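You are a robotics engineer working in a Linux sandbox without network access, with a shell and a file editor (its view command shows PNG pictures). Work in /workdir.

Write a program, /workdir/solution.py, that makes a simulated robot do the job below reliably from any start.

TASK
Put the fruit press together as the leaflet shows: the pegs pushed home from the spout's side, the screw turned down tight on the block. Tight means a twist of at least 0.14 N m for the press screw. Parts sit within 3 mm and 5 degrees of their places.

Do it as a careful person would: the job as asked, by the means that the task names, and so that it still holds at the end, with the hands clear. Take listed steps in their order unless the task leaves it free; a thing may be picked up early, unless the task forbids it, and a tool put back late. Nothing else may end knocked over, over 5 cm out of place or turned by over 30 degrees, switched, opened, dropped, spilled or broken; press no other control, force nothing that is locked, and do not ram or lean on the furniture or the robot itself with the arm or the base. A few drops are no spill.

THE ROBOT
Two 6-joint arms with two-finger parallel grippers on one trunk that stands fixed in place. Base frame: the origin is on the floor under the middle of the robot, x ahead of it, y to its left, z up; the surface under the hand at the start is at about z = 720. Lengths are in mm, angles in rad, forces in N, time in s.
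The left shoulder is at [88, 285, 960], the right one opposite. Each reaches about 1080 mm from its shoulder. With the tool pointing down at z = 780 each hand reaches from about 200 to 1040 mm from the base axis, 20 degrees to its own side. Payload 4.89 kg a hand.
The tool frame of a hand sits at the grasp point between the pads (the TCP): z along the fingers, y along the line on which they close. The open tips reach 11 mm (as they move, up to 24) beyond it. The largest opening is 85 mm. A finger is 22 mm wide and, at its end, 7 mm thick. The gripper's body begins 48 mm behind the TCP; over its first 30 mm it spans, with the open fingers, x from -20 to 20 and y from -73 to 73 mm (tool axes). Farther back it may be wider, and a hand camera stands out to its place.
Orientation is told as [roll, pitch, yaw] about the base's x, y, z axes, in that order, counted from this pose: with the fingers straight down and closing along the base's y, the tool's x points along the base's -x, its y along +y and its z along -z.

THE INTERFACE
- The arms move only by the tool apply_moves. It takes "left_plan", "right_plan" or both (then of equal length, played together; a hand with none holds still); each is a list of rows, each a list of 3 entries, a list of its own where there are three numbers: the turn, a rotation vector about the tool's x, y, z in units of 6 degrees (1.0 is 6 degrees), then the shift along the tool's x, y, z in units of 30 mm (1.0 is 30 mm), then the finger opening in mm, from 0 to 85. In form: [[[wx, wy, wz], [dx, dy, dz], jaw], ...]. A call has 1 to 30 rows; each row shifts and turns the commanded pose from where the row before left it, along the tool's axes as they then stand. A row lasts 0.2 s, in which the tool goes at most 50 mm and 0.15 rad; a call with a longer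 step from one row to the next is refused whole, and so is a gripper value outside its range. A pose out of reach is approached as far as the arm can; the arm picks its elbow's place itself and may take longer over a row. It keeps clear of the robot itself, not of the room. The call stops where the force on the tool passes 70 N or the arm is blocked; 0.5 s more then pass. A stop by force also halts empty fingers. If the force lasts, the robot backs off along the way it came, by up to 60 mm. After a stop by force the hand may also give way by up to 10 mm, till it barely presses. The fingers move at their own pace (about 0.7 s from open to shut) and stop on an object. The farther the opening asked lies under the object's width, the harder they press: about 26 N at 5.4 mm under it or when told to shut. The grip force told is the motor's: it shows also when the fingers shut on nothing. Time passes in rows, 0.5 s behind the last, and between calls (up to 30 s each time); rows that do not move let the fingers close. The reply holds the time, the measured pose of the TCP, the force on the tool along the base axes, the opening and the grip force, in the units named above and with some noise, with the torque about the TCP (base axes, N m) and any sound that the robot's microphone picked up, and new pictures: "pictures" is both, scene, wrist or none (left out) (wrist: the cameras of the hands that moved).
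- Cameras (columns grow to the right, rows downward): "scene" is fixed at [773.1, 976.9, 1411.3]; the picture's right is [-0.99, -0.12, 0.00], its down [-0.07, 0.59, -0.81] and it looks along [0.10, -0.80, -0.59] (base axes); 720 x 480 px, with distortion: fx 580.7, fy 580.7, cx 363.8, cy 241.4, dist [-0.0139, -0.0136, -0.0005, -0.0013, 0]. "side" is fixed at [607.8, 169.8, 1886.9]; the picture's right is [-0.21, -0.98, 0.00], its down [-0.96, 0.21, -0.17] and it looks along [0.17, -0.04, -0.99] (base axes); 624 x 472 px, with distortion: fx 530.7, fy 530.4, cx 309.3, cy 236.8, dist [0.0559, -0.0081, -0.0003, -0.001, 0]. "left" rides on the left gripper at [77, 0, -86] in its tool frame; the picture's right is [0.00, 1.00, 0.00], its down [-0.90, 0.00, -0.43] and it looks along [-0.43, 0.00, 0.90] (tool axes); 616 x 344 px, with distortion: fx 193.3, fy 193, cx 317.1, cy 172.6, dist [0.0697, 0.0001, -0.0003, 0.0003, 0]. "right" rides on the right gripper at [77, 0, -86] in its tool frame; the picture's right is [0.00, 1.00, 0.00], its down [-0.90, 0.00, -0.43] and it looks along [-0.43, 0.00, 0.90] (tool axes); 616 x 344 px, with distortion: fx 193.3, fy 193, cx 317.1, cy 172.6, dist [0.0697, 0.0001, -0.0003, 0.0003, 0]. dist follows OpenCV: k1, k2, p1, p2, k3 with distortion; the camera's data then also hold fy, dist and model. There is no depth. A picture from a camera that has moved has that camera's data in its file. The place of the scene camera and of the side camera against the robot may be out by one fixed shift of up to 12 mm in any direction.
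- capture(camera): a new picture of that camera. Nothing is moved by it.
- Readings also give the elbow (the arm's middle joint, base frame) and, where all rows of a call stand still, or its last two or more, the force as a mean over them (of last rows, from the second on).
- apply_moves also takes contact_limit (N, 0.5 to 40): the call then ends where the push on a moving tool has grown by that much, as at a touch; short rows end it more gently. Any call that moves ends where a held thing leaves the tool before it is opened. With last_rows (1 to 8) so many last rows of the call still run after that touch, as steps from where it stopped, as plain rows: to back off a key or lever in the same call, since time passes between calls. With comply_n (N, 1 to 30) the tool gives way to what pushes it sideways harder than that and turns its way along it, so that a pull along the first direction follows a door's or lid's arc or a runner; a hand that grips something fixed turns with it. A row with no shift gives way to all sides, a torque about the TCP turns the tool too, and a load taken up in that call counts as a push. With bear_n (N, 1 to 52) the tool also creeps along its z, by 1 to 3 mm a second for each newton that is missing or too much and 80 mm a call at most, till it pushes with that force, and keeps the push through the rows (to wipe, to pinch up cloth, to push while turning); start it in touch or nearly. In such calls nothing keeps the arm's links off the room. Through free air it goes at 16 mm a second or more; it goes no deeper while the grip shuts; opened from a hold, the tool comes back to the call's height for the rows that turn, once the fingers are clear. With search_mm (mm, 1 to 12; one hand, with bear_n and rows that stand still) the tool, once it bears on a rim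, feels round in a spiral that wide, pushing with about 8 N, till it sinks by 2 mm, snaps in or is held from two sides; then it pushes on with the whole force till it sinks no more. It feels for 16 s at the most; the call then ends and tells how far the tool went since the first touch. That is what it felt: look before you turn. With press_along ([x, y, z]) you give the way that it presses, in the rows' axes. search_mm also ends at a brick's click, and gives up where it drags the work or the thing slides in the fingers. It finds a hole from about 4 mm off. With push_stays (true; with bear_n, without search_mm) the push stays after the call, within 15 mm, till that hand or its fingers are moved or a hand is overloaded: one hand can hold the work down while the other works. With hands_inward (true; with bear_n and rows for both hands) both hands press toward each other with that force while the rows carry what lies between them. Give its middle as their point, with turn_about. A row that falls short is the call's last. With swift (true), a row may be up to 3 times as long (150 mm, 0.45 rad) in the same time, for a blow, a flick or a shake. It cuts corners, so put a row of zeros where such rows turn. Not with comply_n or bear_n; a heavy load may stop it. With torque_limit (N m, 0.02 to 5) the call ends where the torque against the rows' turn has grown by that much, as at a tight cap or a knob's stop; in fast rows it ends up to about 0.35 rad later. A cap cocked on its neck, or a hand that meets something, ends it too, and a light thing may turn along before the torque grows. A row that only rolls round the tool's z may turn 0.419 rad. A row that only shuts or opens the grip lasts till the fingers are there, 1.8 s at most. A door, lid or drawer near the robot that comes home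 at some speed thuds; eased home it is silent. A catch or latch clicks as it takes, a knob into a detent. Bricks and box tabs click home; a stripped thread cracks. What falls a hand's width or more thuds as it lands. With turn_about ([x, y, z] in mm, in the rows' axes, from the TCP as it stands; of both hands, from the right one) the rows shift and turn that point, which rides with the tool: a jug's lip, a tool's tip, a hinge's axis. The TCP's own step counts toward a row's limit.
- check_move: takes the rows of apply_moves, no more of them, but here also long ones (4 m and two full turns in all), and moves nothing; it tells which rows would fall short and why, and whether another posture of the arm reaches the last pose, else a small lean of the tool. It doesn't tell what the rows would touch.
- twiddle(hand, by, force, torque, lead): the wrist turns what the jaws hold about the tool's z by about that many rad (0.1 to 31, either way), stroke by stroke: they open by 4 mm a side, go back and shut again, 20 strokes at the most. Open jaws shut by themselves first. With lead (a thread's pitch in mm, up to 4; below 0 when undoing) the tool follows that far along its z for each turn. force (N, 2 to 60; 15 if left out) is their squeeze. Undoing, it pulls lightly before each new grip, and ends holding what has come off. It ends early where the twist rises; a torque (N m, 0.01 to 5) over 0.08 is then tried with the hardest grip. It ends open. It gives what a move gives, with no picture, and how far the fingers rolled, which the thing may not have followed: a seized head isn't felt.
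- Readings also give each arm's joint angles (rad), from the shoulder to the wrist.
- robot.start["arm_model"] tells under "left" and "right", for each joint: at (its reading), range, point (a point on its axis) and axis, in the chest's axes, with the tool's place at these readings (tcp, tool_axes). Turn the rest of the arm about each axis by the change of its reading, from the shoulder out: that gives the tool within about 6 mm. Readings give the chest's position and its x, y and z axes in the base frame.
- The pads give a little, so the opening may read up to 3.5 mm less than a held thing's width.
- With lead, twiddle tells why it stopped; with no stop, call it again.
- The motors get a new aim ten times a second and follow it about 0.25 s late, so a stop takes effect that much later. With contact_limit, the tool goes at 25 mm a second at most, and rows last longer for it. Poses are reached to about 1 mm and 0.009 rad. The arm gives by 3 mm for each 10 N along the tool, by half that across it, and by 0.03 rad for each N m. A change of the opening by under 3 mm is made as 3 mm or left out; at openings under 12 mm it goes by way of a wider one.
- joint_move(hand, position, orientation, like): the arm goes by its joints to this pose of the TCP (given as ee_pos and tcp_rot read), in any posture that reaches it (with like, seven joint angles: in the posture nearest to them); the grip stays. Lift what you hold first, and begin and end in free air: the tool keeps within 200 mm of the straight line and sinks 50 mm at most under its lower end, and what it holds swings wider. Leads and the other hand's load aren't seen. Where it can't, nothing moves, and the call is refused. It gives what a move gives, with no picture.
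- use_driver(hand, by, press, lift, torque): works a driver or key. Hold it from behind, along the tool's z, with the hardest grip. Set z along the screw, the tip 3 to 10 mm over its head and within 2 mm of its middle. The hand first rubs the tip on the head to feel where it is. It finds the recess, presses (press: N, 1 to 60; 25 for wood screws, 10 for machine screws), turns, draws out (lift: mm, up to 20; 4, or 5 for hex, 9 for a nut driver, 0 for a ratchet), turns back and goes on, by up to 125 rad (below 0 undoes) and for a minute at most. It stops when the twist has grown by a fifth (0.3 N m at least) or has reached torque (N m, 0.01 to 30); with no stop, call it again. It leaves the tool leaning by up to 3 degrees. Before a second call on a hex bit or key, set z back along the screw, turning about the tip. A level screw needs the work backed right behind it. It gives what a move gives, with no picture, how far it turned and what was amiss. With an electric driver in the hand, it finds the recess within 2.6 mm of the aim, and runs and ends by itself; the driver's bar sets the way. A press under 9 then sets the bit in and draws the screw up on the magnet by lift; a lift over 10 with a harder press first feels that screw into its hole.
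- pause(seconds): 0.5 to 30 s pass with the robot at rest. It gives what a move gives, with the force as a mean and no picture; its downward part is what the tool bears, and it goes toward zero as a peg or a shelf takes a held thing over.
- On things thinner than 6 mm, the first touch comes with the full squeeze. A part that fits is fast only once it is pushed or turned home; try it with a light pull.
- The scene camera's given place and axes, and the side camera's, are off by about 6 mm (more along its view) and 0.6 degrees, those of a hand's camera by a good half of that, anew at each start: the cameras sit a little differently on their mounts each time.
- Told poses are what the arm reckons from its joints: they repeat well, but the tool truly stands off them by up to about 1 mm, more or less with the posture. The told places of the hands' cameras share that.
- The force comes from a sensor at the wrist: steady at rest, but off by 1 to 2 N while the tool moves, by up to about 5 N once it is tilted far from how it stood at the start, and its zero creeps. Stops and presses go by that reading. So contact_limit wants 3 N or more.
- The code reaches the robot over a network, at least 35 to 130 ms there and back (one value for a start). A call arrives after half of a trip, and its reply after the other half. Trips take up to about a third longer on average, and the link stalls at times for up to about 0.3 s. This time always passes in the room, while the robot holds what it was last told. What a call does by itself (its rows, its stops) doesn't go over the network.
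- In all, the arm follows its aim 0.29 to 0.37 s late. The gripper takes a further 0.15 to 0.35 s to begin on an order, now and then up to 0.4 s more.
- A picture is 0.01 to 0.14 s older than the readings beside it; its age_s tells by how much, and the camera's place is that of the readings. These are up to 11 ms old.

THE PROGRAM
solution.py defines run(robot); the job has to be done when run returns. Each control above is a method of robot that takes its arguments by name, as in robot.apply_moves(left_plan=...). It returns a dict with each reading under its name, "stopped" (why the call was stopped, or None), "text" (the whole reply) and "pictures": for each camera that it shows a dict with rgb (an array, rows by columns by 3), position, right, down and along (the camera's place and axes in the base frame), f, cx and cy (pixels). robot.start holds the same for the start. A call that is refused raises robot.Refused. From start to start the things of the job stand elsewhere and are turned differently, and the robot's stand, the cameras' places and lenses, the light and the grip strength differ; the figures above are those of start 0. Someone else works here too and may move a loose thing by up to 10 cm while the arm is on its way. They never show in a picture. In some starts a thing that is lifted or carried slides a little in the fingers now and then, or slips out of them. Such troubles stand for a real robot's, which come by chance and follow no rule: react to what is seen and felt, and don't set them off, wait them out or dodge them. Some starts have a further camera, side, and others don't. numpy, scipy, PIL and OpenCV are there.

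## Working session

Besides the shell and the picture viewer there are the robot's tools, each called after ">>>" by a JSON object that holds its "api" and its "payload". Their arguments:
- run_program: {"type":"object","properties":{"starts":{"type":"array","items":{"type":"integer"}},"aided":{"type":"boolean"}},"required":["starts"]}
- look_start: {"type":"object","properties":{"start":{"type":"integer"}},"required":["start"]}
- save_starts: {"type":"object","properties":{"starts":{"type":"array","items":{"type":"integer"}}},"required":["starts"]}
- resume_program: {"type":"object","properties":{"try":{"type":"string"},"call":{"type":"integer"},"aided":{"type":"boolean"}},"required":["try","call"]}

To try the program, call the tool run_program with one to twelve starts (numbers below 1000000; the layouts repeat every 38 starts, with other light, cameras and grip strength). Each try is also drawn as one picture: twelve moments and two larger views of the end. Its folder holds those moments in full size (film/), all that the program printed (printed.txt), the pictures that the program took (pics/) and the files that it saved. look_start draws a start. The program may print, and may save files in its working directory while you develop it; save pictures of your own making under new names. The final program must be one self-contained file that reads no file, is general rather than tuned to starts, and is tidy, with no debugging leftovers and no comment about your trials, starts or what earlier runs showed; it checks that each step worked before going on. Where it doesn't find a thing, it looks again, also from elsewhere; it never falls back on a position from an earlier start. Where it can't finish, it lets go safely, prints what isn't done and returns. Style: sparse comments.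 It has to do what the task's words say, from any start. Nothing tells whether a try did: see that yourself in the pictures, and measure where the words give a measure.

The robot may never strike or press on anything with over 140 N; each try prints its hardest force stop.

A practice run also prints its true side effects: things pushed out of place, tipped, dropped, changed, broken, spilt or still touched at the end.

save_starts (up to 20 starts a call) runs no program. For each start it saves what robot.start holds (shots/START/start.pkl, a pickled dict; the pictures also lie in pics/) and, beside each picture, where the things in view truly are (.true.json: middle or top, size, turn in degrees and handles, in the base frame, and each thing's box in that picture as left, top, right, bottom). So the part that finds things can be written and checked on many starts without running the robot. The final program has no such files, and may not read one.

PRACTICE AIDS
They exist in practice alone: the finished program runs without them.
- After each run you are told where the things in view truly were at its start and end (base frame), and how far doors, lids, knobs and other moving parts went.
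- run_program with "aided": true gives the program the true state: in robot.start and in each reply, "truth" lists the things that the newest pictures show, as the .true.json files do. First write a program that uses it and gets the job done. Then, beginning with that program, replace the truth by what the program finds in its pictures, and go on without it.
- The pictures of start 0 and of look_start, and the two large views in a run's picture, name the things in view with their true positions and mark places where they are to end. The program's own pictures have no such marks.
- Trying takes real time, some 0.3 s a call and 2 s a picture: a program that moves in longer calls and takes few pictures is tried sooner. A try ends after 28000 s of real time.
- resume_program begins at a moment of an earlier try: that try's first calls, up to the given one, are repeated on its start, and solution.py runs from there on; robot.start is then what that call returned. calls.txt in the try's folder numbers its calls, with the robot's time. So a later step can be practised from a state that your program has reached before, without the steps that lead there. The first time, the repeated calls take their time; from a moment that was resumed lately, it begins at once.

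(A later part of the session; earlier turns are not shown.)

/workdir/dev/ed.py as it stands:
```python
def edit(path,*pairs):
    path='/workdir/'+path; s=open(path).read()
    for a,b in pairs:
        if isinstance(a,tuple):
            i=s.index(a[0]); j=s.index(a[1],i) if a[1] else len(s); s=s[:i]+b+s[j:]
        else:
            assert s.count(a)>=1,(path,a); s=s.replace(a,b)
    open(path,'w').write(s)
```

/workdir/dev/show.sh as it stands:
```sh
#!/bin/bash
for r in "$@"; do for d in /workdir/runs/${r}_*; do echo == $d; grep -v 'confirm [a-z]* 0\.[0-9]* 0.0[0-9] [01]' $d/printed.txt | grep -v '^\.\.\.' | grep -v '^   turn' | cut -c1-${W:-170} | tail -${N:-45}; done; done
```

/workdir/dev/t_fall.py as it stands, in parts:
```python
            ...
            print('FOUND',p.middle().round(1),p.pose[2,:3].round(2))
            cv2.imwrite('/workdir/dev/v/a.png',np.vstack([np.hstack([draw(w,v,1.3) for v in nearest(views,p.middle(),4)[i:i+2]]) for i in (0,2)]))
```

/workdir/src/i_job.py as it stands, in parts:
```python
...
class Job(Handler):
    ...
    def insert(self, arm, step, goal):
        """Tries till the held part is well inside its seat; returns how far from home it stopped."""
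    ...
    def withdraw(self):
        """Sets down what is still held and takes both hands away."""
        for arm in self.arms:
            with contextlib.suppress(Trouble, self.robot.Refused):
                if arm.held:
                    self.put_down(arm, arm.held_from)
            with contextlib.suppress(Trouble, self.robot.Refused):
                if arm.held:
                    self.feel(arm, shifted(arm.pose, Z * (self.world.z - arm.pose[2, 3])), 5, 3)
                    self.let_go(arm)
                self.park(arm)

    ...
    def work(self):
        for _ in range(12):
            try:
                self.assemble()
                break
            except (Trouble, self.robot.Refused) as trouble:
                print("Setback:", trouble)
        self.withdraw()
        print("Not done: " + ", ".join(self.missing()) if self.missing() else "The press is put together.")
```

>>> {"api": "resume_program", "payload": {"try": "018_start110", "call": 219, "aided": true}}

```text
start 110: the program ran to its end; ended at 600 s after 111 calls; force stops 0; side effects: none; picture: runs/025_start110/film.png
truly, at the start (base frame, mm): press base middle [833.0, 45.0, 764.0], turned -89.0 degrees; press post middle [722.0, 257.0, 738.0], turned -87.0 degrees; press post middle [840.0, 341.0, 738.0], turned -85.0 degrees; press peg middle [636.0, 167.0, 728.0], turned -91.0 degrees; press peg middle [637.0, 108.0, 728.0], turned -90.0 degrees; press peg middle [652.0, 30.0, 728.0], turned -70.0 degrees; press peg middle [633.0, -47.0, 728.0], turned -93.0 degrees; slatted basket middle [805.0, -158.0, 760.0], turned 122.0 degrees; pressing block middle [662.0, -149.0, 743.0], turned -174.0 degrees; press beam middle [841.0, 466.0, 739.0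], turned 155.0 degrees; press screw middle [850.0, -346.0, 737.0], turned -137.0 degrees; screw block middle [740.0, -290.0, 740.0], turned -90.0 degrees
truly, at the end (base frame, mm): press base middle [808.0, 61.0, 764.0], turned -120.0 degrees; press post middle [762.0, -20.0, 853.0], turned -120.0 degrees; press post middle [856.0, 139.0, 853.0], turned -120.0 degrees; press peg middle [636.0, 167.0, 728.0], turned -91.0 degrees; press peg middle [844.0, 147.0, 755.0], turned -120.0 degrees; press peg middle [636.0, 41.0, 729.0], turned -40.0 degrees; press peg middle [751.0, -13.0, 755.0], turned -120.0 degrees; slatted basket middle [809.0, 60.0, 827.0], turned -122.0 degrees; pressing block middle [662.0, -149.0, 743.0], turned -174.0 degrees; press beam middle [841.0, 466.0, 739.0], turned 155.0 degrees; press screw middle [850.0, -346.0, 737.0], turned -137.0 degrees
.................................................................................................................................................................................................................................................................................................................................................................................................................................................................................................................................................................................................................................................................................................................................................................................................................................................................................................................................................................................................................................................................................................................................................................................................................................................................................................................................................................................................................................................................................................................................................................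..................................................................................................................................................................................................................................................................................................................................................................................................................................................................................................................................................................................................................................................................................................................................................................................................................................................................................................................................................................................................................................
```

```bash
cd /workdir; dev/show.sh 025
```

```text
== /workdir/runs/025_start110
state 352.0 352.0
detect basket 0.89
  #14@422  #15@426  #16@432  #17@436  ends -104.00 0.00
site [809.2 59.7 720.1] 59.54 peg
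aside peg [651.7 30.0 728.8] [636.0 40.0 728.8]
take peg right 40.90 [27.1 47.2 84.3 90.0 90.0 -6.8]
  closed 16.80 [0.0 0.3 0.5] [0.3 -0.2 0.2]
  lifted 16.80 [0.3 -0.8 -0.3] [0.1 0.1 0.0]
  #19@450 TRUE [0 0 0] tilt 90 90  in hand peg [-0.3 0.0 -0.3] [0.0 -0.1 0.0] 0.00 [-0.0 -0.0 -0.9]
  #20@453 TRUE [0 0 0] tilt 90 90  in hand peg [-0.3 0.0 -0.3] [0.0 -0.1 -0.0] 0.00 [0.1 0.0 -1.0]
   stop: stopped in row 13 (right hand): the force on the tool changed by as much as was asked; the commanded pose now 
  down 6.25 [0.1 -0.3 1.2]
aside basket [899.8 -158.8 760.4] [828.0 -176.0 763.5]
take basket right 22.93 [11.3 61.4 81.6 32.5 99.5 -6.0]
  closed 84.70 [-2.0 -0.4 1.8] [0.5 -0.1 0.3]
  lifted 84.70 [-0.2 -0.4 -3.0] [0.1 0.1 0.1]
  #23@508 TRUE [0 1 0] tilt 180 180  in hand basket [-0.0 -0.1 -0.1] [0.0 -0.2 -0.0] 0.17 [7.1 0.0 6.3]
  #24@520 TRUE [-3  0  3] tilt 94 90  in hand basket [-2.5 0.0 1.8] [0.0 -5.7 -0.0] 0.62 [-2.5 0.0 1.8]
   stop: stopped in row 7 (right hand): the force on the tool changed by as much as was asked; the commanded pose now l
   stop: stopped in row 4 (right hand): the force on the tool changed by as much as was asked; the commanded pose now l
  down 13.58 [-0.2 -2.0 -2.4]
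  #25@531  confirm basket 3.59 0.04 0.82 24.81
take basket right 38.14 [-4.9 70.0 37.3 112.1 47.5 -38.2]
  #26@542  confirm basket 1.34 0.00 0.92 23.20
  closed 9.40 [1.8 3.7 1.2] [-0.1 0.8 -0.3]
  lifted 9.40 [0.9 3.3 -4.0] [-0.3 -0.1 0.3]
  #27@550 TRUE [ 1 -1  1] tilt 84 91  in hand basket [-0.1 -0.2 0.2] [0.1 -0.2 -0.1] 0.18 [0.3 -0.3 -1.1]
  #28@569 TRUE [0 0 2] tilt 8 0  in hand basket [-0.4 -0.6 2.2] [0.7 -8.2 -0.4] 0.41 [-0.4 -0.6 2.2]
  press [-0.7 0.4 0.1] 0.02 0.80 20.82
  #29@571 TRUE [0 0 0] tilt 0 0  in hand basket [-0.0 -0.0 0.0] [0.1 -0.0 -0.1] 0.00 [-0.0 -0.1 0.1]
  press [0.1 -0.1 0.1] 0.08 0.76 26.86
  push -1.50 0.56 [-0.3 0.2 4.1] [0.0 0.0 0.0]
  #30@594  press [0.3 -0.5 -0.5] 0.07 0.87 34.81
  misfit basket [-0.2 -0.0 -0.4] 0.00 0.75 17.57
Not further
```

>>> {"api": "resume_program", "payload": {"try": "018_start111", "call": 434, "aided": true}}

```text
start 111: the program ran to its end; ended at 1047 s after 159 calls; force stops 0; side effects: fp peg on the floor; picture: runs/026_start111/film.png
truly, at the start (base frame, mm): press base middle [855.0, 14.0, 764.0], turned -93.0 degrees; press post middle [913.0, 200.0, 738.0], turned -92.0 degrees; press post middle [877.0, 261.0, 738.0], turned -98.0 degrees; press peg middle [683.0, 88.0, 728.0], turned -63.0 degrees; press peg middle [693.0, 18.0, 728.0], turned -105.0 degrees; press peg middle [710.0, -28.0, 728.0], turned -92.0 degrees; press peg middle [806.0, -160.0, 728.0], turned -84.0 degrees; slatted basket middle [1021.0, -143.0, 760.0], turned -13.0 degrees; pressing block middle [679.0, -291.0, 743.0], turned 171.0 degrees; press beam middle [808.0, 373.0, 739.0], turned 168.0 degrees; press screw middle [663.0, -184.0, 736.0], turned -150.0 degrees; screw block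 middle [790.0, -340.0, 740.0], turned -90.0 degrees
truly, at the end (base frame, mm): press base middle [823.0, 140.0, 764.0], turned -90.0 degrees; press post middle [824.0, 48.0, 853.0], turned -90.0 degrees; press post middle [825.0, 232.0, 853.0], turned -90.0 degrees; press peg middle [273.0, -83.0, 9.0], turned -90.0 degrees; press peg middle [810.0, 233.0, 754.0], turned -91.0 degrees; press peg middle [810.0, 47.0, 755.0], turned -90.0 degrees; press peg middle [806.0, -160.0, 728.0], turned -84.0 degrees; slatted basket middle [822.0, 137.0, 827.0], turned 2.0 degrees; pressing block middle [823.0, 139.0, 865.0], turned -162.0 degrees; press beam middle [825.0, 140.0, 929.0], turned -90.0 degrees; press screw middle [663.0, -184.0, 736.0], turned -150.0 degrees
................................................................................................................................................................................................................................................................................................................................................................................................................................................................................................................................................................................................................................................................................................................................................................................................................................................................................................................................................................................................................................................................................................................................................................................................................................................................................................................................................................................................................................................................................................................................................................................................................................................................................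...................................................................................................................................................................................................................................................................................................................................................................................................................................................................................................................................................................................................................................................................................................................................................................................................................................................................................................................
```

>>> {"api": "resume_program", "payload": {"try": "017_start85", "call": 41, "aided": true}}

```text
start 85: the program ran to its end; ended at 318 s after 106 calls; force stops 0; side effects: none; picture: runs/027_start85/film.png
truly, at the start (base frame, mm): press base middle [818.0, 128.0, 764.0], turned -99.0 degrees; press post middle [742.0, 343.0, 738.0], turned -85.0 degrees; press post middle [765.0, 430.0, 738.0], turned -104.0 degrees; press peg middle [631.0, 267.0, 728.0], turned -83.0 degrees; press peg middle [653.0, 224.0, 728.0], turned -83.0 degrees; press peg middle [654.0, 101.0, 728.0], turned -92.0 degrees; press peg middle [640.0, 34.0, 728.0], turned -103.0 degrees; slatted basket middle [1027.0, -7.0, 760.0], turned 73.0 degrees; pressing block middle [849.0, -175.0, 743.0], turned 16.0 degrees; press beam middle [804.0, 556.0, 739.0], turned -180.0 degrees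; press screw middle [741.0, -320.0, 737.0], turned 121.0 degrees; screw block middle [740.0, -190.0, 740.0], turned -90.0 degrees
truly, at the end (base frame, mm): press base middle [818.0, 128.0, 764.0], turned -99.0 degrees; press post middle [707.0, 327.0, 733.0], turned 11.0 degrees; press post middle [804.0, 38.0, 853.0], turned -100.0 degrees; press peg middle [630.0, 272.0, 729.0], turned -85.0 degrees; press peg middle [653.0, 224.0, 728.0], turned -83.0 degrees; press peg middle [654.0, 101.0, 728.0], turned -92.0 degrees; press peg middle [640.0, 34.0, 728.0], turned -103.0 degrees; slatted basket middle [1027.0, -7.0, 760.0], turned 73.0 degrees; pressing block middle [849.0, -175.0, 743.0], turned 16.0 degrees; press beam middle [804.0, 556.0, 739.0], turned -180.0 degrees; press screw middle [741.0, -320.0, 737.0], turned 121.0 degrees
................................................................................................................................................................................................................................................................................................................................................................................................................................................................................................................................................................................................................................................................................................................................................................................................................................................................................................................................................................................................................................................................................................................................................................................................................................................................................................................................................................................................................................................................................................................................................................................................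...................................................................................................................................................................................................................................................................................................................................................................................................................................................................................................................................................................................................................................................................................................................................................................................................................................................................................................................................................................................................
```

>>> {"api": "resume_program", "payload": {"try": "017_start90", "call": 105, "aided": true}}

```text
start 90: the program ran to its end; ended at 428 s after 95 calls; force stops 0; side effects: none; picture: runs/028_start90/film.png
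truly, at the start (base frame, mm): press base middle [886.0, 87.0, 764.0], turned -88.0 degrees; press post middle [790.0, 287.0, 738.0], turned -82.0 degrees; press post middle [733.0, 356.0, 738.0], turned -92.0 degrees; press peg middle [662.0, 203.0, 728.0], turned -68.0 degrees; press peg middle [679.0, 152.0, 728.0], turned -91.0 degrees; press peg middle [679.0, 104.0, 728.0], turned -95.0 degrees; press peg middle [667.0, 9.0, 728.0], turned -89.0 degrees; slatted basket middle [944.0, -118.0, 760.0], turned 166.0 degrees; pressing block middle [634.0, -112.0, 743.0], turned 99.0 degrees; press beam middle [842.0, 543.0, 739.0], turned 173.0 degrees; press screw middle [974.0, -267.0, 737.0], turned 83.0 degrees; screw block middle [740.0, -240.0, 740.0], turned -90.0 degrees
truly, at the end (base frame, mm): press base middle [823.0, 139.0, 764.0], turned -90.0 degrees; press post middle [731.0, 448.0, 733.0], turned 9.0 degrees; press post middle [825.0, 47.0, 853.0], turned -90.0 degrees; press peg middle [707.0, 324.0, 729.0], turned 76.0 degrees; press peg middle [616.0, 145.0, 729.0], turned -128.0 degrees; press peg middle [679.0, 104.0, 728.0], turned -95.0 degrees; press peg middle [667.0, 9.0, 728.0], turned -89.0 degrees; slatted basket middle [944.0, -118.0, 760.0], turned 166.0 degrees; pressing block middle [634.0, -112.0, 743.0], turned 99.0 degrees; press beam middle [842.0, 543.0, 739.0], turned 173.0 degrees; press screw middle [974.0, -267.0, 737.0], turned 83.0 degrees
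................................................................................................................................................................................................................................................................................................................................................................................................................................................................................................................................................................................................................................................................................................................................................................................................................................................................................................................................................................................................................................................................................................................................................................................................................................................................................................................................................................................................................................................................................................................................................................................................................................................................................................................................................................................................................................................................................................................................................................................................................................................................................................................................................................................................................................................................................................................................................................................................................................................................................................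...................................................................................................
```

>>> {"api": "resume_program", "payload": {"try": "017_start102", "call": 176, "aided": true}}

```text
start 102: the program ran to its end; ended at 544 s after 99 calls; force stops 0; side effects: none; picture: runs/029_start102/film.png
truly, at the start (base frame, mm): press base middle [823.0, 117.0, 764.0], turned -98.0 degrees; press post middle [804.0, 292.0, 738.0], turned -92.0 degrees; press post middle [769.0, 349.0, 738.0], turned -91.0 degrees; press peg middle [664.0, 218.0, 728.0], turned -94.0 degrees; press peg middle [629.0, 116.0, 728.0], turned -84.0 degrees; press peg middle [662.0, 63.0, 728.0], turned -102.0 degrees; press peg middle [650.0, -6.0, 728.0], turned -72.0 degrees; slatted basket middle [992.0, -265.0, 760.0], turned -54.0 degrees; pressing block middle [665.0, -118.0, 743.0], turned 120.0 degrees; press beam middle [803.0, 453.0, 739.0], turned 21.0 degrees; press screw middle [813.0, -350.0, 737.0], turned -37.0 degrees; screw block middle [740.0, -240.0, 740.0], turned -90.0 degrees
truly, at the end (base frame, mm): press base middle [809.0, 81.0, 764.0], turned -105.0 degrees; press post middle [834.0, 170.0, 853.0], turned 75.0 degrees; press post middle [787.0, -8.0, 853.0], turned -105.0 degrees; press peg middle [664.0, 218.0, 728.0], turned -94.0 degrees; press peg middle [629.0, 116.0, 728.0], turned -84.0 degrees; press peg middle [662.0, 63.0, 728.0], turned -102.0 degrees; press peg middle [628.0, 10.0, 729.0], turned -20.0 degrees; slatted basket middle [992.0, -265.0, 760.0], turned -54.0 degrees; pressing block middle [665.0, -118.0, 743.0], turned 120.0 degrees; press beam middle [803.0, 453.0, 739.0], turned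 21.0 degrees; press screw middle [813.0, -350.0, 737.0], turned -37.0 degrees
.................................................................................................................................................................................................................................................................................................................................................................................................................................................................................................................................................................................................................................................................................................................................................................................................................................................................................................................................................................................................................................................................................................................................................................................................................................................................................................................................................................................................................................................................................................................................................................................................................................................................................................................................................................................................................................................................................................................................................................................................................................................................................................................................................................................................................................................................................................................................................................................................................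..................................................................................................................................................................................
```

```bash
cd /workdir; N=36 W=150 dev/show.sh 026 027 028 029
```

```text
== /workdir/runs/026_start111
state 732.0 732.0
  confirm peg 5.36 0.01 0.04 22.11
detect beam 0.55
    hunch beam [698.1 172.0 741.0] [-3.6 9.3 -0.5] 0.43
    hunch beam [697.7 171.1 748.3] [3.2 -9.5 0.4] 0.42
    hunch beam [687.2 180.1 750.1] [-3.6 9.3 -0.3] 0.32
  #14@802  #15@805  #16@812  #17@821    hunch beam [696.3 172.0 739.9] [-3.4 9.4 -0.6] 0.63
    hunch beam [697.5 172.3 741.0] [3.5 -9.4 0.4] 0.61
    hunch beam [688.2 186.4 744.1] [-3.4 9.4 -0.0] 0.45
  trace beam [695.9 172.1 746.9] [0.5 1.3 9.9] 0.88
detect peg 0.66
detect peg 0.66
detect peg 0.66
site [825.3 139.8 719.1] 89.95 beam
aside beam [695.7 172.2 746.9] [684.0 208.0 738.7]
take beam left 46.27 [-6.1 40.5 104.0 76.6 79.8 116.2]
  closed 48.10 [-0.4 -0.7 1.2] [0.1 0.4 -0.7]
  lifted 48.10 [-0.5 0.5 -2.2] [-0.1 -0.0 0.0]
  #47@982 TRUE [ 1  0 -1] tilt 8 8  in hand beam [0.3 0.1 -0.3] [-0.0 -0.1 0.1] 0.00 [0.3 0.1 -0.4]
  #48@986 TRUE [ 1  0 -1] tilt 1 0  in hand beam [0.3 0.1 -0.3] [-0.0 -0.2 0.1] 0.00 [0.3 0.1 -0.4]
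   stop: stopped in row 13 (left hand): the force on the tool changed by as much as was asked; the commanded pose now l
  down 5.75 [-0.9 0.8 -1.5]
take beam left 47.75 [-7.0 41.6 96.2 90.0 90.0 -93.5]
  #50@1003  confirm beam 1.19 0.00 0.90 38.36
  closed 48.10 [-1.8 0.6 0.9] [-0.2 -0.5 -0.6]
  lifted 48.10 [-0.2 0.0 -2.5] [-0.0 0.0 0.0]
  #51@1010 TRUE [-1  0  0] tilt 0 0  in hand beam [-0.4 -0.0 -0.2] [0.0 -0.0 0.0] 0.00 [-0.4 -0.0 -0.2]
  #52@1015 TRUE [-1  0  0] tilt 0 0  in hand beam [-0.4 0.1 -0.1] [0.0 0.1 0.0] 0.00 [-0.4 0.1 -0.1]
  #53@1016 TRUE [-1 -1 -1] tilt 0 0  in hand beam [-0.4 0.0 -0.1] [0.0 0.0 -0.0] 0.00 [-0.4 0.0 -0.1]
  push 0.00 0.70 [0.0 0.7 2.8] [0.0 0.0 0.0]
  #54@1042  press [0.4 -0.4 0.0] 0.18 0.84 16.14
  misfit beam [0.0 -0.0 0.0] 0.00 0.82 25.62
Not further
== /workdir/runs/027_start85
detect post 0.55
    hunch post [735.7 284.6 738.0] [9.8 1.9 -0.1] 0.46
    hunch post [712.3 282.3 738.5] [-9.8 -1.9 0.5] 0.43
    hunch post [714.7 281.5 740.7] [9.8 1.8 0.3] 0.40
  #14@176  #15@182  #16@191  #17@198    hunch post [737.3 286.0 736.3] [9.8 1.9 -0.5] 0.67
    hunch post [718.5 281.4 735.0] [-9.8 -2.1 0.4] 0.62
    hunch post [735.8 285.3 737.7] [-9.8 -1.7 0.3] 0.59
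  trace post [737.8 285.7 736.4] [-10.0 -0.1 -0.6] 0.96
detect peg 0.66
    hunch peg [633.4 266.3 726.4] [9.8 1.6 -1.0] 0.29
    hunch peg [632.5 262.9 744.0] [9.0 0.6 4.2] 0.25
    hunch peg [628.3 274.4 734.2] [8.9 4.3 1.5] 0.21
  #18@218  #19@222  #20@225  #21@228    hunch peg [633.5 265.6 728.3] [9.8 1.5 -1.4] 0.37
    hunch peg [634.9 263.9 744.1] [9.1 1.4 4.0] 0.27
    hunch peg [635.3 258.8 733.0] [9.9 -0.6 0.8] 0.23
  trace peg [631.2 266.7 728.0] [-1.0 7.0 -7.1] 0.91
site [819.6 128.4 720.1] 80.64 post
aside post [737.8 285.7 736.4] [708.0 328.0 733.1]
take post left 40.63 [1.2 49.5 76.3 104.6 86.6 9.5]
  closed 36.00 [1.4 1.0 -0.3] [0.2 0.8 0.8]
  lifted 36.00 [1.4 0.4 -1.9] [-0.0 0.2 0.0]
  #23@249 TRUE [ 0  0 -1] tilt 94 94  in hand post [-0.6 0.1 -0.9] [-0.1 0.2 0.3] 0.00 [-0.7 0.1 -2.0]
  #24@251 TRUE [1 0 0] tilt 89 90  in hand post [-0.6 0.1 -0.9] [-0.0 0.2 0.3] 0.00 [-0.7 0.1 -2.1]
   stop: stopped in row 11 (left hand): the force on the tool changed by as much as was asked; the commanded pose now l
  down 7.36 [0.3 0.2 0.9]
take post left 44.44 [9.7 51.5 72.2 103.8 96.0 -22.9]
  closed 25.90 [0.8 0.3 -0.8] [-0.3 -0.1 -0.2]
  lifted 25.90 [1.1 0.4 -2.4] [0.0 0.1 0.0]
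  #27@271 TRUE [0 0 0] tilt 90 90  in hand post [-0.3 0.2 -0.0] [0.1 0.0 -0.0] 0.00 [-0.4 0.2 0.3]
  #28@285 TRUE [0 0 0] tilt 1 0  in hand post [-0.3 0.1 -0.0] [0.0 0.0 0.0] 0.00 [-0.4 0.1 0.3]
  #29@286 TRUE [1 0 0] tilt 0 0  in hand post [-0.3 0.1 -0.0] [0.0 0.0 0.0] 0.02 [-0.4 0.1 0.3]
  press [1.0 -0.3 0.0] 0.46 0.67 10.48
  push -1.50 0.50 [1.5 -0.4 3.8] [0.2 -1.2 0.0]
  #30@313  press [-0.3 0.3 0.1] 0.30 0.78 18.15
  misfit post [-0.0 -0.0 0.1] 0.00 1.00 3.97
Not further
== /workdir/runs/028_start90
state 242.7 242.7
  confirm peg 2.01 0.11 0.19 21.14
  confirm peg 2.22 0.05 0.00 20.09
detect post 0.55
    hunch post [718.3 219.6 760.6] [9.5 1.5 2.8] 0.35
    hunch post [713.1 218.4 759.4] [-9.6 -0.9 -2.7] 0.32
    hunch post [731.8 216.6 767.4] [9.3 0.8 3.6] 0.32
  #14@313  #15@319  #16@323  #17@332    hunch post [715.3 219.6 759.9] [9.5 1.4 2.9] 0.54
    hunch post [729.6 224.6 759.8] [9.6 1.5 2.3] 0.49
    hunch post [713.7 220.1 757.8] [-9.4 -1.6 -3.1] 0.49
  trace post [714.2 219.7 758.3] [9.6 0.4 2.7] 0.94
detect peg 0.86
detect peg 0.91
site [825.2 139.4 720.2] 90.14 post
aside post [714.2 219.7 758.3] [732.0 448.0 733.2]
take post left 43.43 [-6.4 39.5 103.0 74.9 91.7 14.7]
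  closed 36.00 [-1.1 -0.9 0.5] [0.2 0.3 -0.1]
  lifted 36.00 [0.1 -0.3 -1.5] [0.0 -0.0 0.0]
  #19@356 TRUE [1 0 0] tilt 75 75  in hand post [0.1 0.0 -0.7] [-0.0 0.2 0.0] 0.00 [0.0 -0.0 -1.5]
  #20@361 TRUE [ 0 -1  0] tilt 90 90  in hand post [0.1 0.0 -0.9] [-0.0 0.2 0.0] 0.00 [-0.0 -0.0 -1.9]
   stop: stopped in row 13 (left hand): the force on the tool changed by as much as was asked; the commanded pose now l
  down 6.50 [-0.7 -0.1 1.1]
take post left 37.56 [4.9 53.2 68.3 104.9 91.8 -6.8]
  closed 26.00 [-0.3 0.5 0.9] [-0.1 -0.0 0.1]
  lifted 26.00 [-0.5 0.1 -0.8] [-0.0 -0.2 -0.0]
  #23@381 TRUE [ 1 -1  0] tilt 90 90  in hand post [-0.0 -0.1 0.2] [0.0 -0.1 -0.1] 0.00 [-0.1 -0.1 0.3]
  #24@396 TRUE [0 0 0] tilt 0 0  in hand post [-0.0 -0.1 0.4] [0.0 -0.2 -0.1] 0.00 [0.2 -0.1 0.8]
  #25@397 TRUE [1 0 0] tilt 0 0  in hand post [-0.0 -0.1 0.4] [0.0 -0.2 -0.1] 0.00 [0.2 -0.1 0.8]
  push -1.50 0.14 [-0.1 0.6 3.9] [0.0 0.0 0.0]
  #26@423  press [-0.2 0.6 0.2] 0.18 0.70 11.89
  misfit post [0.0 0.0 0.5] 0.00 1.00 7.82
Not further
== /workdir/runs/029_start102
state 355.9 355.9
  confirm peg 2.85 0.08 0.21 22.08
detect post 0.55
    hunch post [698.7 50.6 785.8] [5.0 7.2 4.9] 0.40
    hunch post [697.6 49.5 782.6] [-4.7 -7.2 -5.0] 0.33
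    hunch post [708.7 45.5 800.9] [5.2 5.8 6.2] 0.25
  #14@430  #15@436  #16@439  #17@445    hunch post [698.4 50.1 786.9] [4.9 7.1 5.0] 0.59
    hunch post [697.7 50.7 783.5] [-4.7 -7.3 -5.0] 0.54
    hunch post [683.9 47.4 780.4] [5.8 6.4 5.0] 0.42
  trace post [699.0 51.5 785.2] [0.0 -8.7 4.9] 0.98
detect peg 0.93
site [810.6 80.2 721.5] 74.85 post
aside post [699.0 51.5 785.2] [732.0 328.0 738.8]
take post left 44.17 [-24.7 46.0 79.7 87.6 104.8 80.6]
  closed 25.90 [-0.6 -0.2 0.9] [1.1 0.0 0.2]
  lifted 25.90 [0.2 0.4 -1.2] [-0.0 0.0 -0.0]
  #19@474 TRUE [0 0 0] tilt 61 60  in hand post [-0.0 0.2 -0.3] [0.0 0.3 0.2] 0.14 [-0.0 0.2 0.1]
  #20@483 TRUE [0 0 0] tilt 90 90  in hand post [-0.1 0.2 -0.3] [0.0 0.2 0.1] 0.00 [-0.2 0.2 -0.6]
   stop: stopped in row 13 (left hand): the force on the tool changed by as much as was asked; the commanded pose now l
  down 6.18 [0.3 0.3 -0.7]
take post left 44.52 [5.6 47.4 80.1 104.1 84.7 20.1]
  closed 25.90 [-0.7 0.0 0.2] [0.5 0.1 -0.0]
  lifted 25.90 [0.0 0.5 -2.2] [-0.1 0.0 0.0]
  #23@501 TRUE [0 0 1] tilt 90 90  in hand post [0.2 0.2 -0.1] [0.0 0.1 0.1] 0.00 [0.2 0.2 0.0]
  #24@512 TRUE [2 1 1] tilt 0 0  in hand post [0.1 0.1 -0.0] [-0.0 0.1 0.1] 0.10 [0.2 0.1 0.7]
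  press [-0.2 0.8 0.2] 0.21 0.91 11.65
  #25@514 TRUE [1 1 0] tilt 0 0  in hand post [0.2 0.1 -0.0] [-0.0 0.1 0.1] 0.09 [0.2 0.1 0.3]
  press [0.1 0.1 0.1] 0.06 0.90 14.25
  push -3.00 -0.19 [0.4 -0.4 5.7] [0.2 0.3 0.0]
  #26@540  press [-0.0 -0.4 -0.3] 0.02 0.64 19.99
  misfit post [-0.0 0.0 0.1] 0.00 0.82 5.46
Not further
```

>>> {"api": "resume_program", "payload": {"try": "017_start80", "call": 90, "aided": true}}

```text
start 80: the program ran to its end; ended at 455 s after 131 calls; force stops 0; side effects: none; picture: runs/030_start80/film.png
truly, at the start (base frame, mm): press base middle [843.0, 88.0, 764.0], turned 67.0 degrees; press post middle [785.0, 292.0, 738.0], turned -91.0 degrees; press post middle [784.0, 359.0, 738.0], turned -93.0 degrees; press peg middle [639.0, 174.0, 728.0], turned -96.0 degrees; press peg middle [636.0, 131.0, 728.0], turned -94.0 degrees; press peg middle [632.0, 67.0, 728.0], turned -101.0 degrees; press peg middle [656.0, -22.0, 728.0], turned -79.0 degrees; slatted basket middle [938.0, -150.0, 760.0], turned 36.0 degrees; pressing block middle [943.0, -287.0, 743.0], turned -136.0 degrees; press beam middle [875.0, 445.0, 739.0], turned -174.0 degrees; press screw middle [591.0, -146.0, 737.0], turned -113.0 degrees; screw block middle [740.0, -240.0, 740.0], turned -90.0 degrees
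truly, at the end (base frame, mm): press base middle [792.0, 79.0, 764.0], turned -90.0 degrees; press post middle [803.0, 304.0, 738.0], turned -87.0 degrees; press post middle [795.0, -13.0, 853.0], turned -90.0 degrees; press peg middle [639.0, 174.0, 728.0], turned -96.0 degrees; press peg middle [636.0, 131.0, 728.0], turned -94.0 degrees; press peg middle [632.0, 67.0, 728.0], turned -101.0 degrees; press peg middle [656.0, -22.0, 728.0], turned -79.0 degrees; slatted basket middle [938.0, -150.0, 760.0], turned 36.0 degrees; pressing block middle [943.0, -287.0, 743.0], turned -136.0 degrees; press beam middle [875.0, 445.0, 739.0], turned -174.0 degrees; press screw middle [591.0, -146.0, 737.0], turned -113.0 degrees
...............................................................................................................................................................................................................................................................................................................................................................................................................................................................................................................................................................................................................................................................................................................................................................................................................................................................................................................................................................................................................................................................................................................................................................................................................................................................................................................................................................................................................................................................................................................................................................................................................................................................................................................................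....................................................................................................................................................................................................................................................................................................................................................................................................................................................................................................................................................................................................................................................................................................................................................................................................................................................................
```

>>> {"api": "resume_program", "payload": {"try": "017_start94", "call": 809, "aided": true}}

```text
start 94: the program ran to its end; ended at 1552 s after 92 calls; force stops 0; side effects: fp basket was dropped, not set down; fp plate was dropped, not set down; fp post was dropped, not set down; picture: runs/031_start94/film.png
truly, at the start (base frame, mm): press base middle [836.0, 64.0, 764.0], turned -75.0 degrees; press post middle [794.0, 238.0, 738.0], turned -89.0 degrees; press post middle [806.0, 320.0, 738.0], turned -89.0 degrees; press peg middle [651.0, 183.0, 728.0], turned -110.0 degrees; press peg middle [632.0, 82.0, 728.0], turned -92.0 degrees; press peg middle [660.0, 18.0, 728.0], turned -84.0 degrees; press peg middle [634.0, -37.0, 728.0], turned -72.0 degrees; slatted basket middle [980.0, -203.0, 760.0], turned 99.0 degrees; pressing block middle [631.0, -121.0, 743.0], turned 69.0 degrees; press beam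 middle [766.0, 438.0, 739.0], turned -157.0 degrees; press screw middle [658.0, -259.0, 737.0], turned 28.0 degrees; screw block middle [740.0, -290.0, 740.0], turned -90.0 degrees
truly, at the end (base frame, mm): press base middle [779.0, -39.0, 764.0], turned -90.0 degrees; press post middle [780.0, 52.0, 853.0], turned 90.0 degrees; press post middle [780.0, -131.0, 853.0], turned -90.0 degrees; press peg middle [766.0, 52.0, 944.0], turned -90.0 degrees; press peg middle [766.0, -131.0, 755.0], turned -90.0 degrees; press peg middle [767.0, -131.0, 944.0], turned 93.0 degrees; press peg middle [766.0, 53.0, 755.0], turned -90.0 degrees; slatted basket middle [780.0, -39.0, 827.0], turned 96.0 degrees; pressing block middle [780.0, -39.0, 865.0], turned 76.0 degrees; press beam middle [781.0, -40.0, 929.0], turned 90.0 degrees; press screw middle [658.0, -259.0, 737.0], turned 28.0 degrees
..................................................................................................................................................................................................................................................................................................................................................................................................................................................................................................................................................................................................................................................................................................................................................................................................................................................................................................................................................................................................................................................................................................................................................................................................................................................................................................................................................................................................................................................................................................................................................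.................................................................................................................................................................................................................................................................................................................................................................................................................................................................................................................................................................................................................................................................................................................................................................................................................................................................................................................................................................................................................................................
```

>>> {"api": "resume_program", "payload": {"try": "017_start88", "call": 424, "aided": true}}

```text
start 88: the program ran to its end; ended at 892 s after 76 calls; force stops 0; side effects: none; picture: runs/032_start88/film.png
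truly, at the start (base frame, mm): press base middle [839.0, 66.0, 764.0], turned -81.0 degrees; press post middle [795.0, 246.0, 738.0], turned -85.0 degrees; press post middle [857.0, 311.0, 738.0], turned -86.0 degrees; press peg middle [642.0, 165.0, 728.0], turned -60.0 degrees; press peg middle [639.0, 95.0, 728.0], turned -100.0 degrees; press peg middle [634.0, 5.0, 728.0], turned -71.0 degrees; press peg middle [642.0, -61.0, 728.0], turned -85.0 degrees; slatted basket middle [911.0, -171.0, 760.0], turned -6.0 degrees; pressing block middle [770.0, -165.0, 743.0], turned -54.0 degrees; press beam middle [745.0, 431.0, 739.0], turned 28.0 degrees; press screw middle [754.0, -374.0, 737.0], turned 5.0 degrees; screw block middle [740.0, -290.0, 740.0], turned -90.0 degrees
truly, at the end (base frame, mm): press base middle [779.0, 59.0, 764.0], turned -90.0 degrees; press post middle [781.0, -33.0, 853.0], turned -91.0 degrees; press post middle [781.0, 151.0, 853.0], turned -91.0 degrees; press peg middle [642.0, 162.0, 729.0], turned -68.0 degrees; press peg middle [767.0, 151.0, 755.0], turned -90.0 degrees; press peg middle [767.0, -33.0, 755.0], turned -90.0 degrees; press peg middle [662.0, 185.0, 729.0], turned -81.0 degrees; slatted basket middle [781.0, 60.0, 827.0], turned 44.0 degrees; pressing block middle [770.0, -165.0, 743.0], turned -54.0 degrees; press beam middle [745.0, 431.0, 739.0], turned 28.0 degrees; press screw middle [754.0, -374.0, 737.0], turned 5.0 degrees
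................................................................................................................................................................................................................................................................................................................................................................................................................................................................................................................................................................................................................................................................................................................................................................................................................................................................................................................................................................................................................................................................................................................................................................................................................................................................................................................................................................................................................................................................................................................................................................................................................................................................................................................................................................................................................................................................................................................................................................................................................................................................................................................................................................................................................................................................................................................................................................................................................................................................................................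...................................................................................................
```

>>> {"api": "resume_program", "payload": {"try": "018_start108", "call": 528, "aided": true}}

```text
start 108: the program ran to its end; ended at 1183 s after 100 calls; force stops 0; side effects: none; picture: runs/033_start108/film.png
truly, at the start (base frame, mm): press base middle [884.0, -71.0, 764.0], turned 89.0 degrees; press post middle [783.0, 130.0, 738.0], turned -89.0 degrees; press post middle [791.0, 197.0, 738.0], turned -89.0 degrees; press peg middle [703.0, 83.0, 728.0], turned -91.0 degrees; press peg middle [686.0, -39.0, 728.0], turned -90.0 degrees; press peg middle [736.0, 13.0, 728.0], turned -102.0 degrees; press peg middle [709.0, -141.0, 728.0], turned -95.0 degrees; slatted basket middle [867.0, -292.0, 760.0], turned 93.0 degrees; pressing block middle [689.0, -217.0, 743.0], turned -157.0 degrees; press beam middle [884.0, 388.0, 739.0], turned 96.0 degrees; press screw middle [684.0, -379.0, 737.0], turned -141.0 degrees; screw block middle [790.0, -390.0, 740.0], turned -90.0 degrees
truly, at the end (base frame, mm): press base middle [793.0, 182.0, 764.0], turned -79.0 degrees; press post middle [776.0, 272.0, 853.0], turned -78.0 degrees; press post middle [813.0, 92.0, 853.0], turned -78.0 degrees; press peg middle [631.0, 61.0, 729.0], turned 174.0 degrees; press peg middle [763.0, 269.0, 755.0], turned -79.0 degrees; press peg middle [804.0, -56.0, 729.0], turned -72.0 degrees; press peg middle [799.0, 89.0, 755.0], turned -79.0 degrees; slatted basket middle [794.0, 182.0, 827.0], turned 150.0 degrees; pressing block middle [795.0, 183.0, 865.0], turned -128.0 degrees; press beam middle [877.0, 376.0, 739.0], turned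 126.0 degrees; press screw middle [684.0, -379.0, 737.0], turned -141.0 degrees
...............................................................................................................................................................................................................................................................................................................................................................................................................................................................................................................................................................................................................................................................................................................................................................................................................................................................................................................................................................................................................................................................................................................................................................................................................................................................................................................................................................................................................................................................................................................................................................................................................................................................................................................................................................................................................................................................................................................................................................................................................................................................................................................................................................................................................................................................................................................................................................................................................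....................................................................................................................................................................................
```

```bash
cd /workdir; for r in 030 031 032 033; do N=60 W=130 dev/show.sh $r | grep -v hunch | grep -v 'in hand' | grep -v lifted; done
```

```text
== /workdir/runs/030_start80
state 215.5 215.5
detect post 0.55
  confirm screw 1.59 0.01 0.84 34.70
detect post 0.75
  trace post [991.8 104.8 738.6] [0.0 -10.0 0.0] 0.94
site [793.7 79.8 721.1] 90.10 post
aside post [991.8 104.8 738.6] [804.0 304.0 738.6]
take post left 23.14 [-12.2 79.1 22.9 75.5 94.0 15.2]
  closed 26.00 [-2.4 0.2 0.0] [0.6 0.3 0.1]
   stop: stopped in row 12 (left hand): the force on the tool changed by as much as was asked; the commanded pose now l
  down 5.90 [-1.6 0.5 0.4]
take post left 34.56 [5.1 54.3 65.9 104.9 92.1 -8.0]
  closed 26.00 [0.9 0.4 3.0] [0.3 0.4 -1.2]
  press [-0.4 3.0 -0.1] 0.00 0.22 4.80
  press [-0.5 3.0 -0.1] 0.00 0.13 4.80
  press [-0.3 3.0 -0.1] 0.00 0.30 4.80
  push -3.00 -0.20 [0.3 0.5 5.8] [-0.1 0.4 0.0]
  #42@450  press [-0.4 0.3 -0.6] 0.45 0.83 19.75
  misfit post [-0.0 -0.0 0.1] 0.00 0.90 6.63
Not further
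== /workdir/runs/031_start94
state 1390.4 1391.0
  confirm screw 1.00 0.01 0.80 26.73
detect peg 0.98
site [779.9 -39.6 719.6] 90.17
aside peg [608.7 116.7 728.4] [636.0 112.0 728.4]
take peg left 40.41 [-16.4 40.9 97.5 90.0 90.0 5.1]
  closed 16.90 [0.7 0.4 0.2] [-0.2 -0.4 -0.2]
   stop: stopped in row 13 (left hand): the force on the tool changed by as much as was asked; the commanded pose now l
  down 6.14 [0.9 -0.1 0.1]
take peg left 33.06 [-6.8 44.3 89.1 102.7 71.9 -126.0]
  closed 16.90 [-0.1 0.4 1.1] [-0.0 0.0 -0.8]
  press [0.1 -0.3 0.1] 0.22 0.79 31.53
  press [-0.0 0.2 0.0] 0.08 0.81 31.65
  push -4.50 -4.19 [-0.7 -0.3 0.4] [0.0 -0.4 0.9]
  #22@1546  press [-0.1 -0.2 0.0] 0.12 0.81 32.74
  misfit peg [0.1 -1.2 0.0] 0.00 0.89 9.35
Not further
== /workdir/runs/032_start88
state 745.5 745.5
detect basket 0.55
  trace basket [1099.9 -160.1 763.1] [4.7 8.8 -0.0] 0.93
  #17@831  #18@834  #19@836  ends 27.00 0.00
site [781.1 59.7 719.6] 89.84 peg
take basket right 35.26 [12.4 84.3 26.8 47.6 113.6 133.3]
  closed 10.00 [-1.0 0.3 1.9] [-0.5 0.1 0.5]
  press [-0.7 0.3 0.0] 0.24 0.75 28.89
  press [0.0 -0.0 0.1] 0.02 0.69 31.88
  push -1.50 0.19 [0.4 0.4 5.4] [0.0 0.0 0.0]
  #24@887  press [0.6 -0.1 -0.0] 0.11 0.79 34.15
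  misfit basket [0.6 -0.1 -0.1] 0.00 0.64 14.30
Not further
== /workdir/runs/033_start108
state 954.5 954.5
  confirm peg 2.55 0.05 0.92 17.57
detect block 0.55
detect block 0.55
detect block 0.55
  #42@1168  #43@1170  #44@1173  #45@1178  trace block [795.6 183.0 865.5] [-0.0 0.0 10.0] 0.54
site [794.6 182.1 720.2] 101.45
Not further
```

```bash
cd /workdir; cat dev/run3.py; ls runs/017_start94; grep -n -i 'forced\|slip\|Setback\|SOUND\|drop' runs/017_start94/printed.txt | cut -c1-160; grep -rl 'not set down' runs/*/ 2>/dev/null | head
```

```text
KINDS,TIMES,LAST=KINDS_,TIMES_,LAST_
class Done(Exception): pass
class Butter(Job):
    """Recovery test: lets parts fall somewhere on their way."""
    def __init__(s,robot):
        super().__init__(robot); s.rng=np.random.default_rng(int(abs(robot.start['left_ee_pos'][0]*10))); s.dropped=[]; s.armed=False
    def insert(s,arm,step,goal):
        if step.name in KINDS and s.dropped.count(step)<TIMES: s.dropped.append(step); s.armed=True
        return super().insert(arm,step,goal)
    def fit_part(s,step):
        if STEPS.index(step)>LAST: raise Done
        super().fit_part(step)
    def play(s,plans,**o):
        arm,poses=next(iter(plans.items()))
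        if s.armed and arm.held and len(poses)>4:
            s.armed=False; k=int(len(poses)*s.rng.uniform(0.45,0.99)); L=arm.held
            a=max(k-6,0)
            if a:
                st=super().play({arm:poses[:a]})
                if st: return st
            rows=arm.rows(poses[a:k+3],0)
            for r in rows[max(k-a-2,0):]: r[2]=min(arm.width+14,85)
            s.note(s.robot.apply_moves(pictures='none',**{arm.name+'_plan':rows})); arm.aim=arm.pose; s.rest(1.0)
            log('draw-DROP',L.kind,apply(inv(s.base.pose),L.middle(poses[k]@L.local)).round())
            arm.held=None; L.hand_over(None,None)
            raise Trouble('dropped')
        return super().play(plans,**o)
def run(robot):
    rig=Butter(robot); record(rig); seen=[]
    try:
        for _ in range(20):
            try: rig.assemble(); break
            except (Trouble,robot.Refused) as e:
                print('Setback:',e); seen.append(str(e))
                if seen[-2:]==[str(e)]*2 and str(e)!='dropped' and 'slipped' not in str(e): break
            except Done: print('Not further'); break
        rig.withdraw(); print("Not done: " + ", ".join(rig.missing()) if rig.missing() else "The press is put together.")
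    finally: dump(robot,rig)
calls.pkl
calls.txt
film
film.png
pics
printed.txt
rec.pkl
solution.py
49:SOUND 162.90 heard: thud
50:draw-DROP post [115.0 -121.0 254.0]
51:  slip at [869.9 45.5 976.3] [678.6 235.9 737.5]
52:Setback: the post slipped out of the left hand
109:draw-DROP post [190.0 -51.0 141.0]
110:  slip at [820.0 146.6 872.7] [727.6 264.3 737.5]
111:Setback: the post slipped out of the left hand
151:draw-DROP peg [92.0 79.0 35.0]
152:  slip at [665.7 52.1 774.3] [622.1 82.7 728.4]
153:Setback: the peg slipped out of the left hand
209:SOUND 769.20 heard: thud
210:draw-DROP basket [-0.0 -124.0 173.0]
211:  slip at [845.6 -8.3 938.2] [979.3 -203.3 720.0]
212:Setback: the basket slipped out of the right hand
249:SOUND 939.90 heard: thud
250:draw-DROP block [-42.0 72.0 214.0]
251:  slip at [737.4 -64.3 955.2] [631.7 -121.1 720.0]
252:Setback: the block slipped out of the right hand
279:Setback: row 1 steps farther than a row can; nothing moved
280:  slip at [762.9 435.9 768.1] [766.3 437.6 720.0]
281:Setback: the beam slipped out of the left hand
306:SOUND 1220.10 heard: thud
307:draw-DROP peg [99.0 85.0 210.0]
308:  slip at [666.9 51.9 963.7] [627.5 139.3 728.4]
309:Setback: the peg slipped out of the left hand
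343:SOUND 1388.80 heard: thud
344:draw-DROP peg [-66.0 88.0 199.0]
345:  slip at [662.5 -114.7 950.6] [612.4 73.4 728.4]
346:Setback: the peg slipped out of the right hand
360:Setback: there is no way to take the peg
366:Setback: there is no way to take the peg
372:Setback: there is no way to take the peg
378:Setback: there is no way to take the peg
384:Setback: there is no way to take the peg
390:Setback: there is no way to take the peg
396:Setback: there is no way to take the peg
402:Setback: there is no way to take the peg
408:Setback: there is no way to take the peg
414:Setback: there is no way to take the peg
420:Setback: there is no way to take the peg
426:Setback: there is no way to take the peg
432:Setback: there is no way to take the peg
```

```bash
cd /workdir; cat > /tmp/e.py <<'EOF'
import sys; sys.path.insert(0,'/workdir/dev')
from ed import edit
edit('src/i_job.py',('contextlib.suppress(Trouble, self.robot.Refused)','contextlib.suppress(Exception)'),
('''            except (Trouble, self.robot.Refused) as trouble:
''','''            except Exception as trouble:
'''))
EOF
python3 /tmp/e.py; tail -32 src/i_job.py; dev/build.sh dev/hooks.py dev/run1.py; cat dev/brief.py
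```

```text
            if step.kind == "peg":
                self.see_peg_home(self.fitted(step))

    def withdraw(self):
        """Sets down what is still held and takes both hands away."""
        for arm in self.arms:
                if arm.held:
                    self.put_down(arm, arm.held_from)
                if arm.held:
                    self.feel(arm, shifted(arm.pose, Z * (self.world.z - arm.pose[2, 3])), 5, 3)
                    self.let_go(arm)
                self.park(arm)

    def missing(self):
        """What is not done."""
        def off(step):
            part = self.fitted(step)
            return not part or step.kind != "screw" and gap(part.pose, self.seat(step).goals[0])[0] > 3

        return [step.name for step in STEPS if off(step)] + ["tightening"] * (not self.tight)

    def work(self):
        for _ in range(12):
            try:
                self.assemble()
                break
            except Exception as trouble:
                print("Setback:", trouble)
        self.withdraw()
        print("Not done: " + ", ".join(self.missing()) if self.missing() else "The press is put together.")
import sys,re,glob
for d in sorted(glob.glob(f'/workdir/runs/{sys.argv[1]}*')):
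    out=[]; t=0
    for l in open(d+'/printed.txt'):
        for m in re.finditer(r'#(\d+)@(\d+)',l): k,t=m[1],int(m[2])
        l=re.sub(r'\s*#\d+@\d+','',l); l=re.sub(r' TRUE \[.*?\] tilt \S+ \S+','',l).strip(); w=l.split()
        if not w: continue
        if w[0]=='take': out.append(f'{w[1]}{w[2][0].upper()}'+(f'({w[3][:-3]})' if float(w[3])<20 else ''))
        elif w[0]=='down': out[-1]+='*'+('' if 4<float(w[1])<8.5 else f'[down {w[1]}]')
        elif w[0]=='push':
            if float(w[2])>2.2: out.append(f'<{float(w[2]):.0f}>')
        elif w[0]=='in' and w[1]=='hand':
            m=re.findall(r'\[(.*?)\]',l); v=[float(x) for x in m[0].split()]; a=[float(x) for x in m[1].split()]
            if max(map(abs,v))>4 or max(map(abs,a))>3: out.append(f'slid#{k}[{m[0]};{a[1]}]')
        elif w[0]=='misfit':
            m=re.search(r'\[(.*?)\] (\S+) (\S+)',l); v=[float(x) for x in m[1].split()]
            if (float(m[2])>0.1 and max(map(abs,v))>2.2) or (w[1]=='peg' and float(m[3])<0.55): out.append(f'misfit#{k}[{m[1]}]g{m[2]}q{m[3]}')
        elif w[0]=='confirm':
            if float(w[4])<0.55 or float(w[2])>4: out.append(f'conf#{k}:{w[1]},{w[2]},q{w[4]}')
        elif w[0]=='detect':
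            if t>110 and 'site' in ' '.join(out): out.append(f'det:{w[1]},{w[2]}')
        elif w[0]=='trace': out.append(f'TR#{k}:'+' '.join(w[1:]))
        elif w[0]=='turn': last=w[4]; lastsp=w[2]
        elif w[0]=='Setback:': out.append(f'\n   !!{t}s #{k} {l[9:]}!!')
        elif w[0]=='slip': out.append('{slip h%.0f}'%(float(w[4][:-1])-720))
        elif w[0]=='SOUND': out.append('{'+w[-1]+'}')
        elif w[0] in('draw','draw-DROP','Not','Traceback') or (w[0]=='stop:' and 'changed by' not in l and 'left the tool' not in l): out.append('{'+l[:110]+'}')
        elif w[0]=='site': out.append('site'+l[4:] if 'site' not in ' '.join(out) else '')
        elif w[0]=='knob': pass
        elif w[0]=='The': out.append(f'DONE {t}s torque {last} spare {lastsp}')
        elif 'Error' in l: out.append(l)
    print(d.split('/')[-1],' '.join(out))
```

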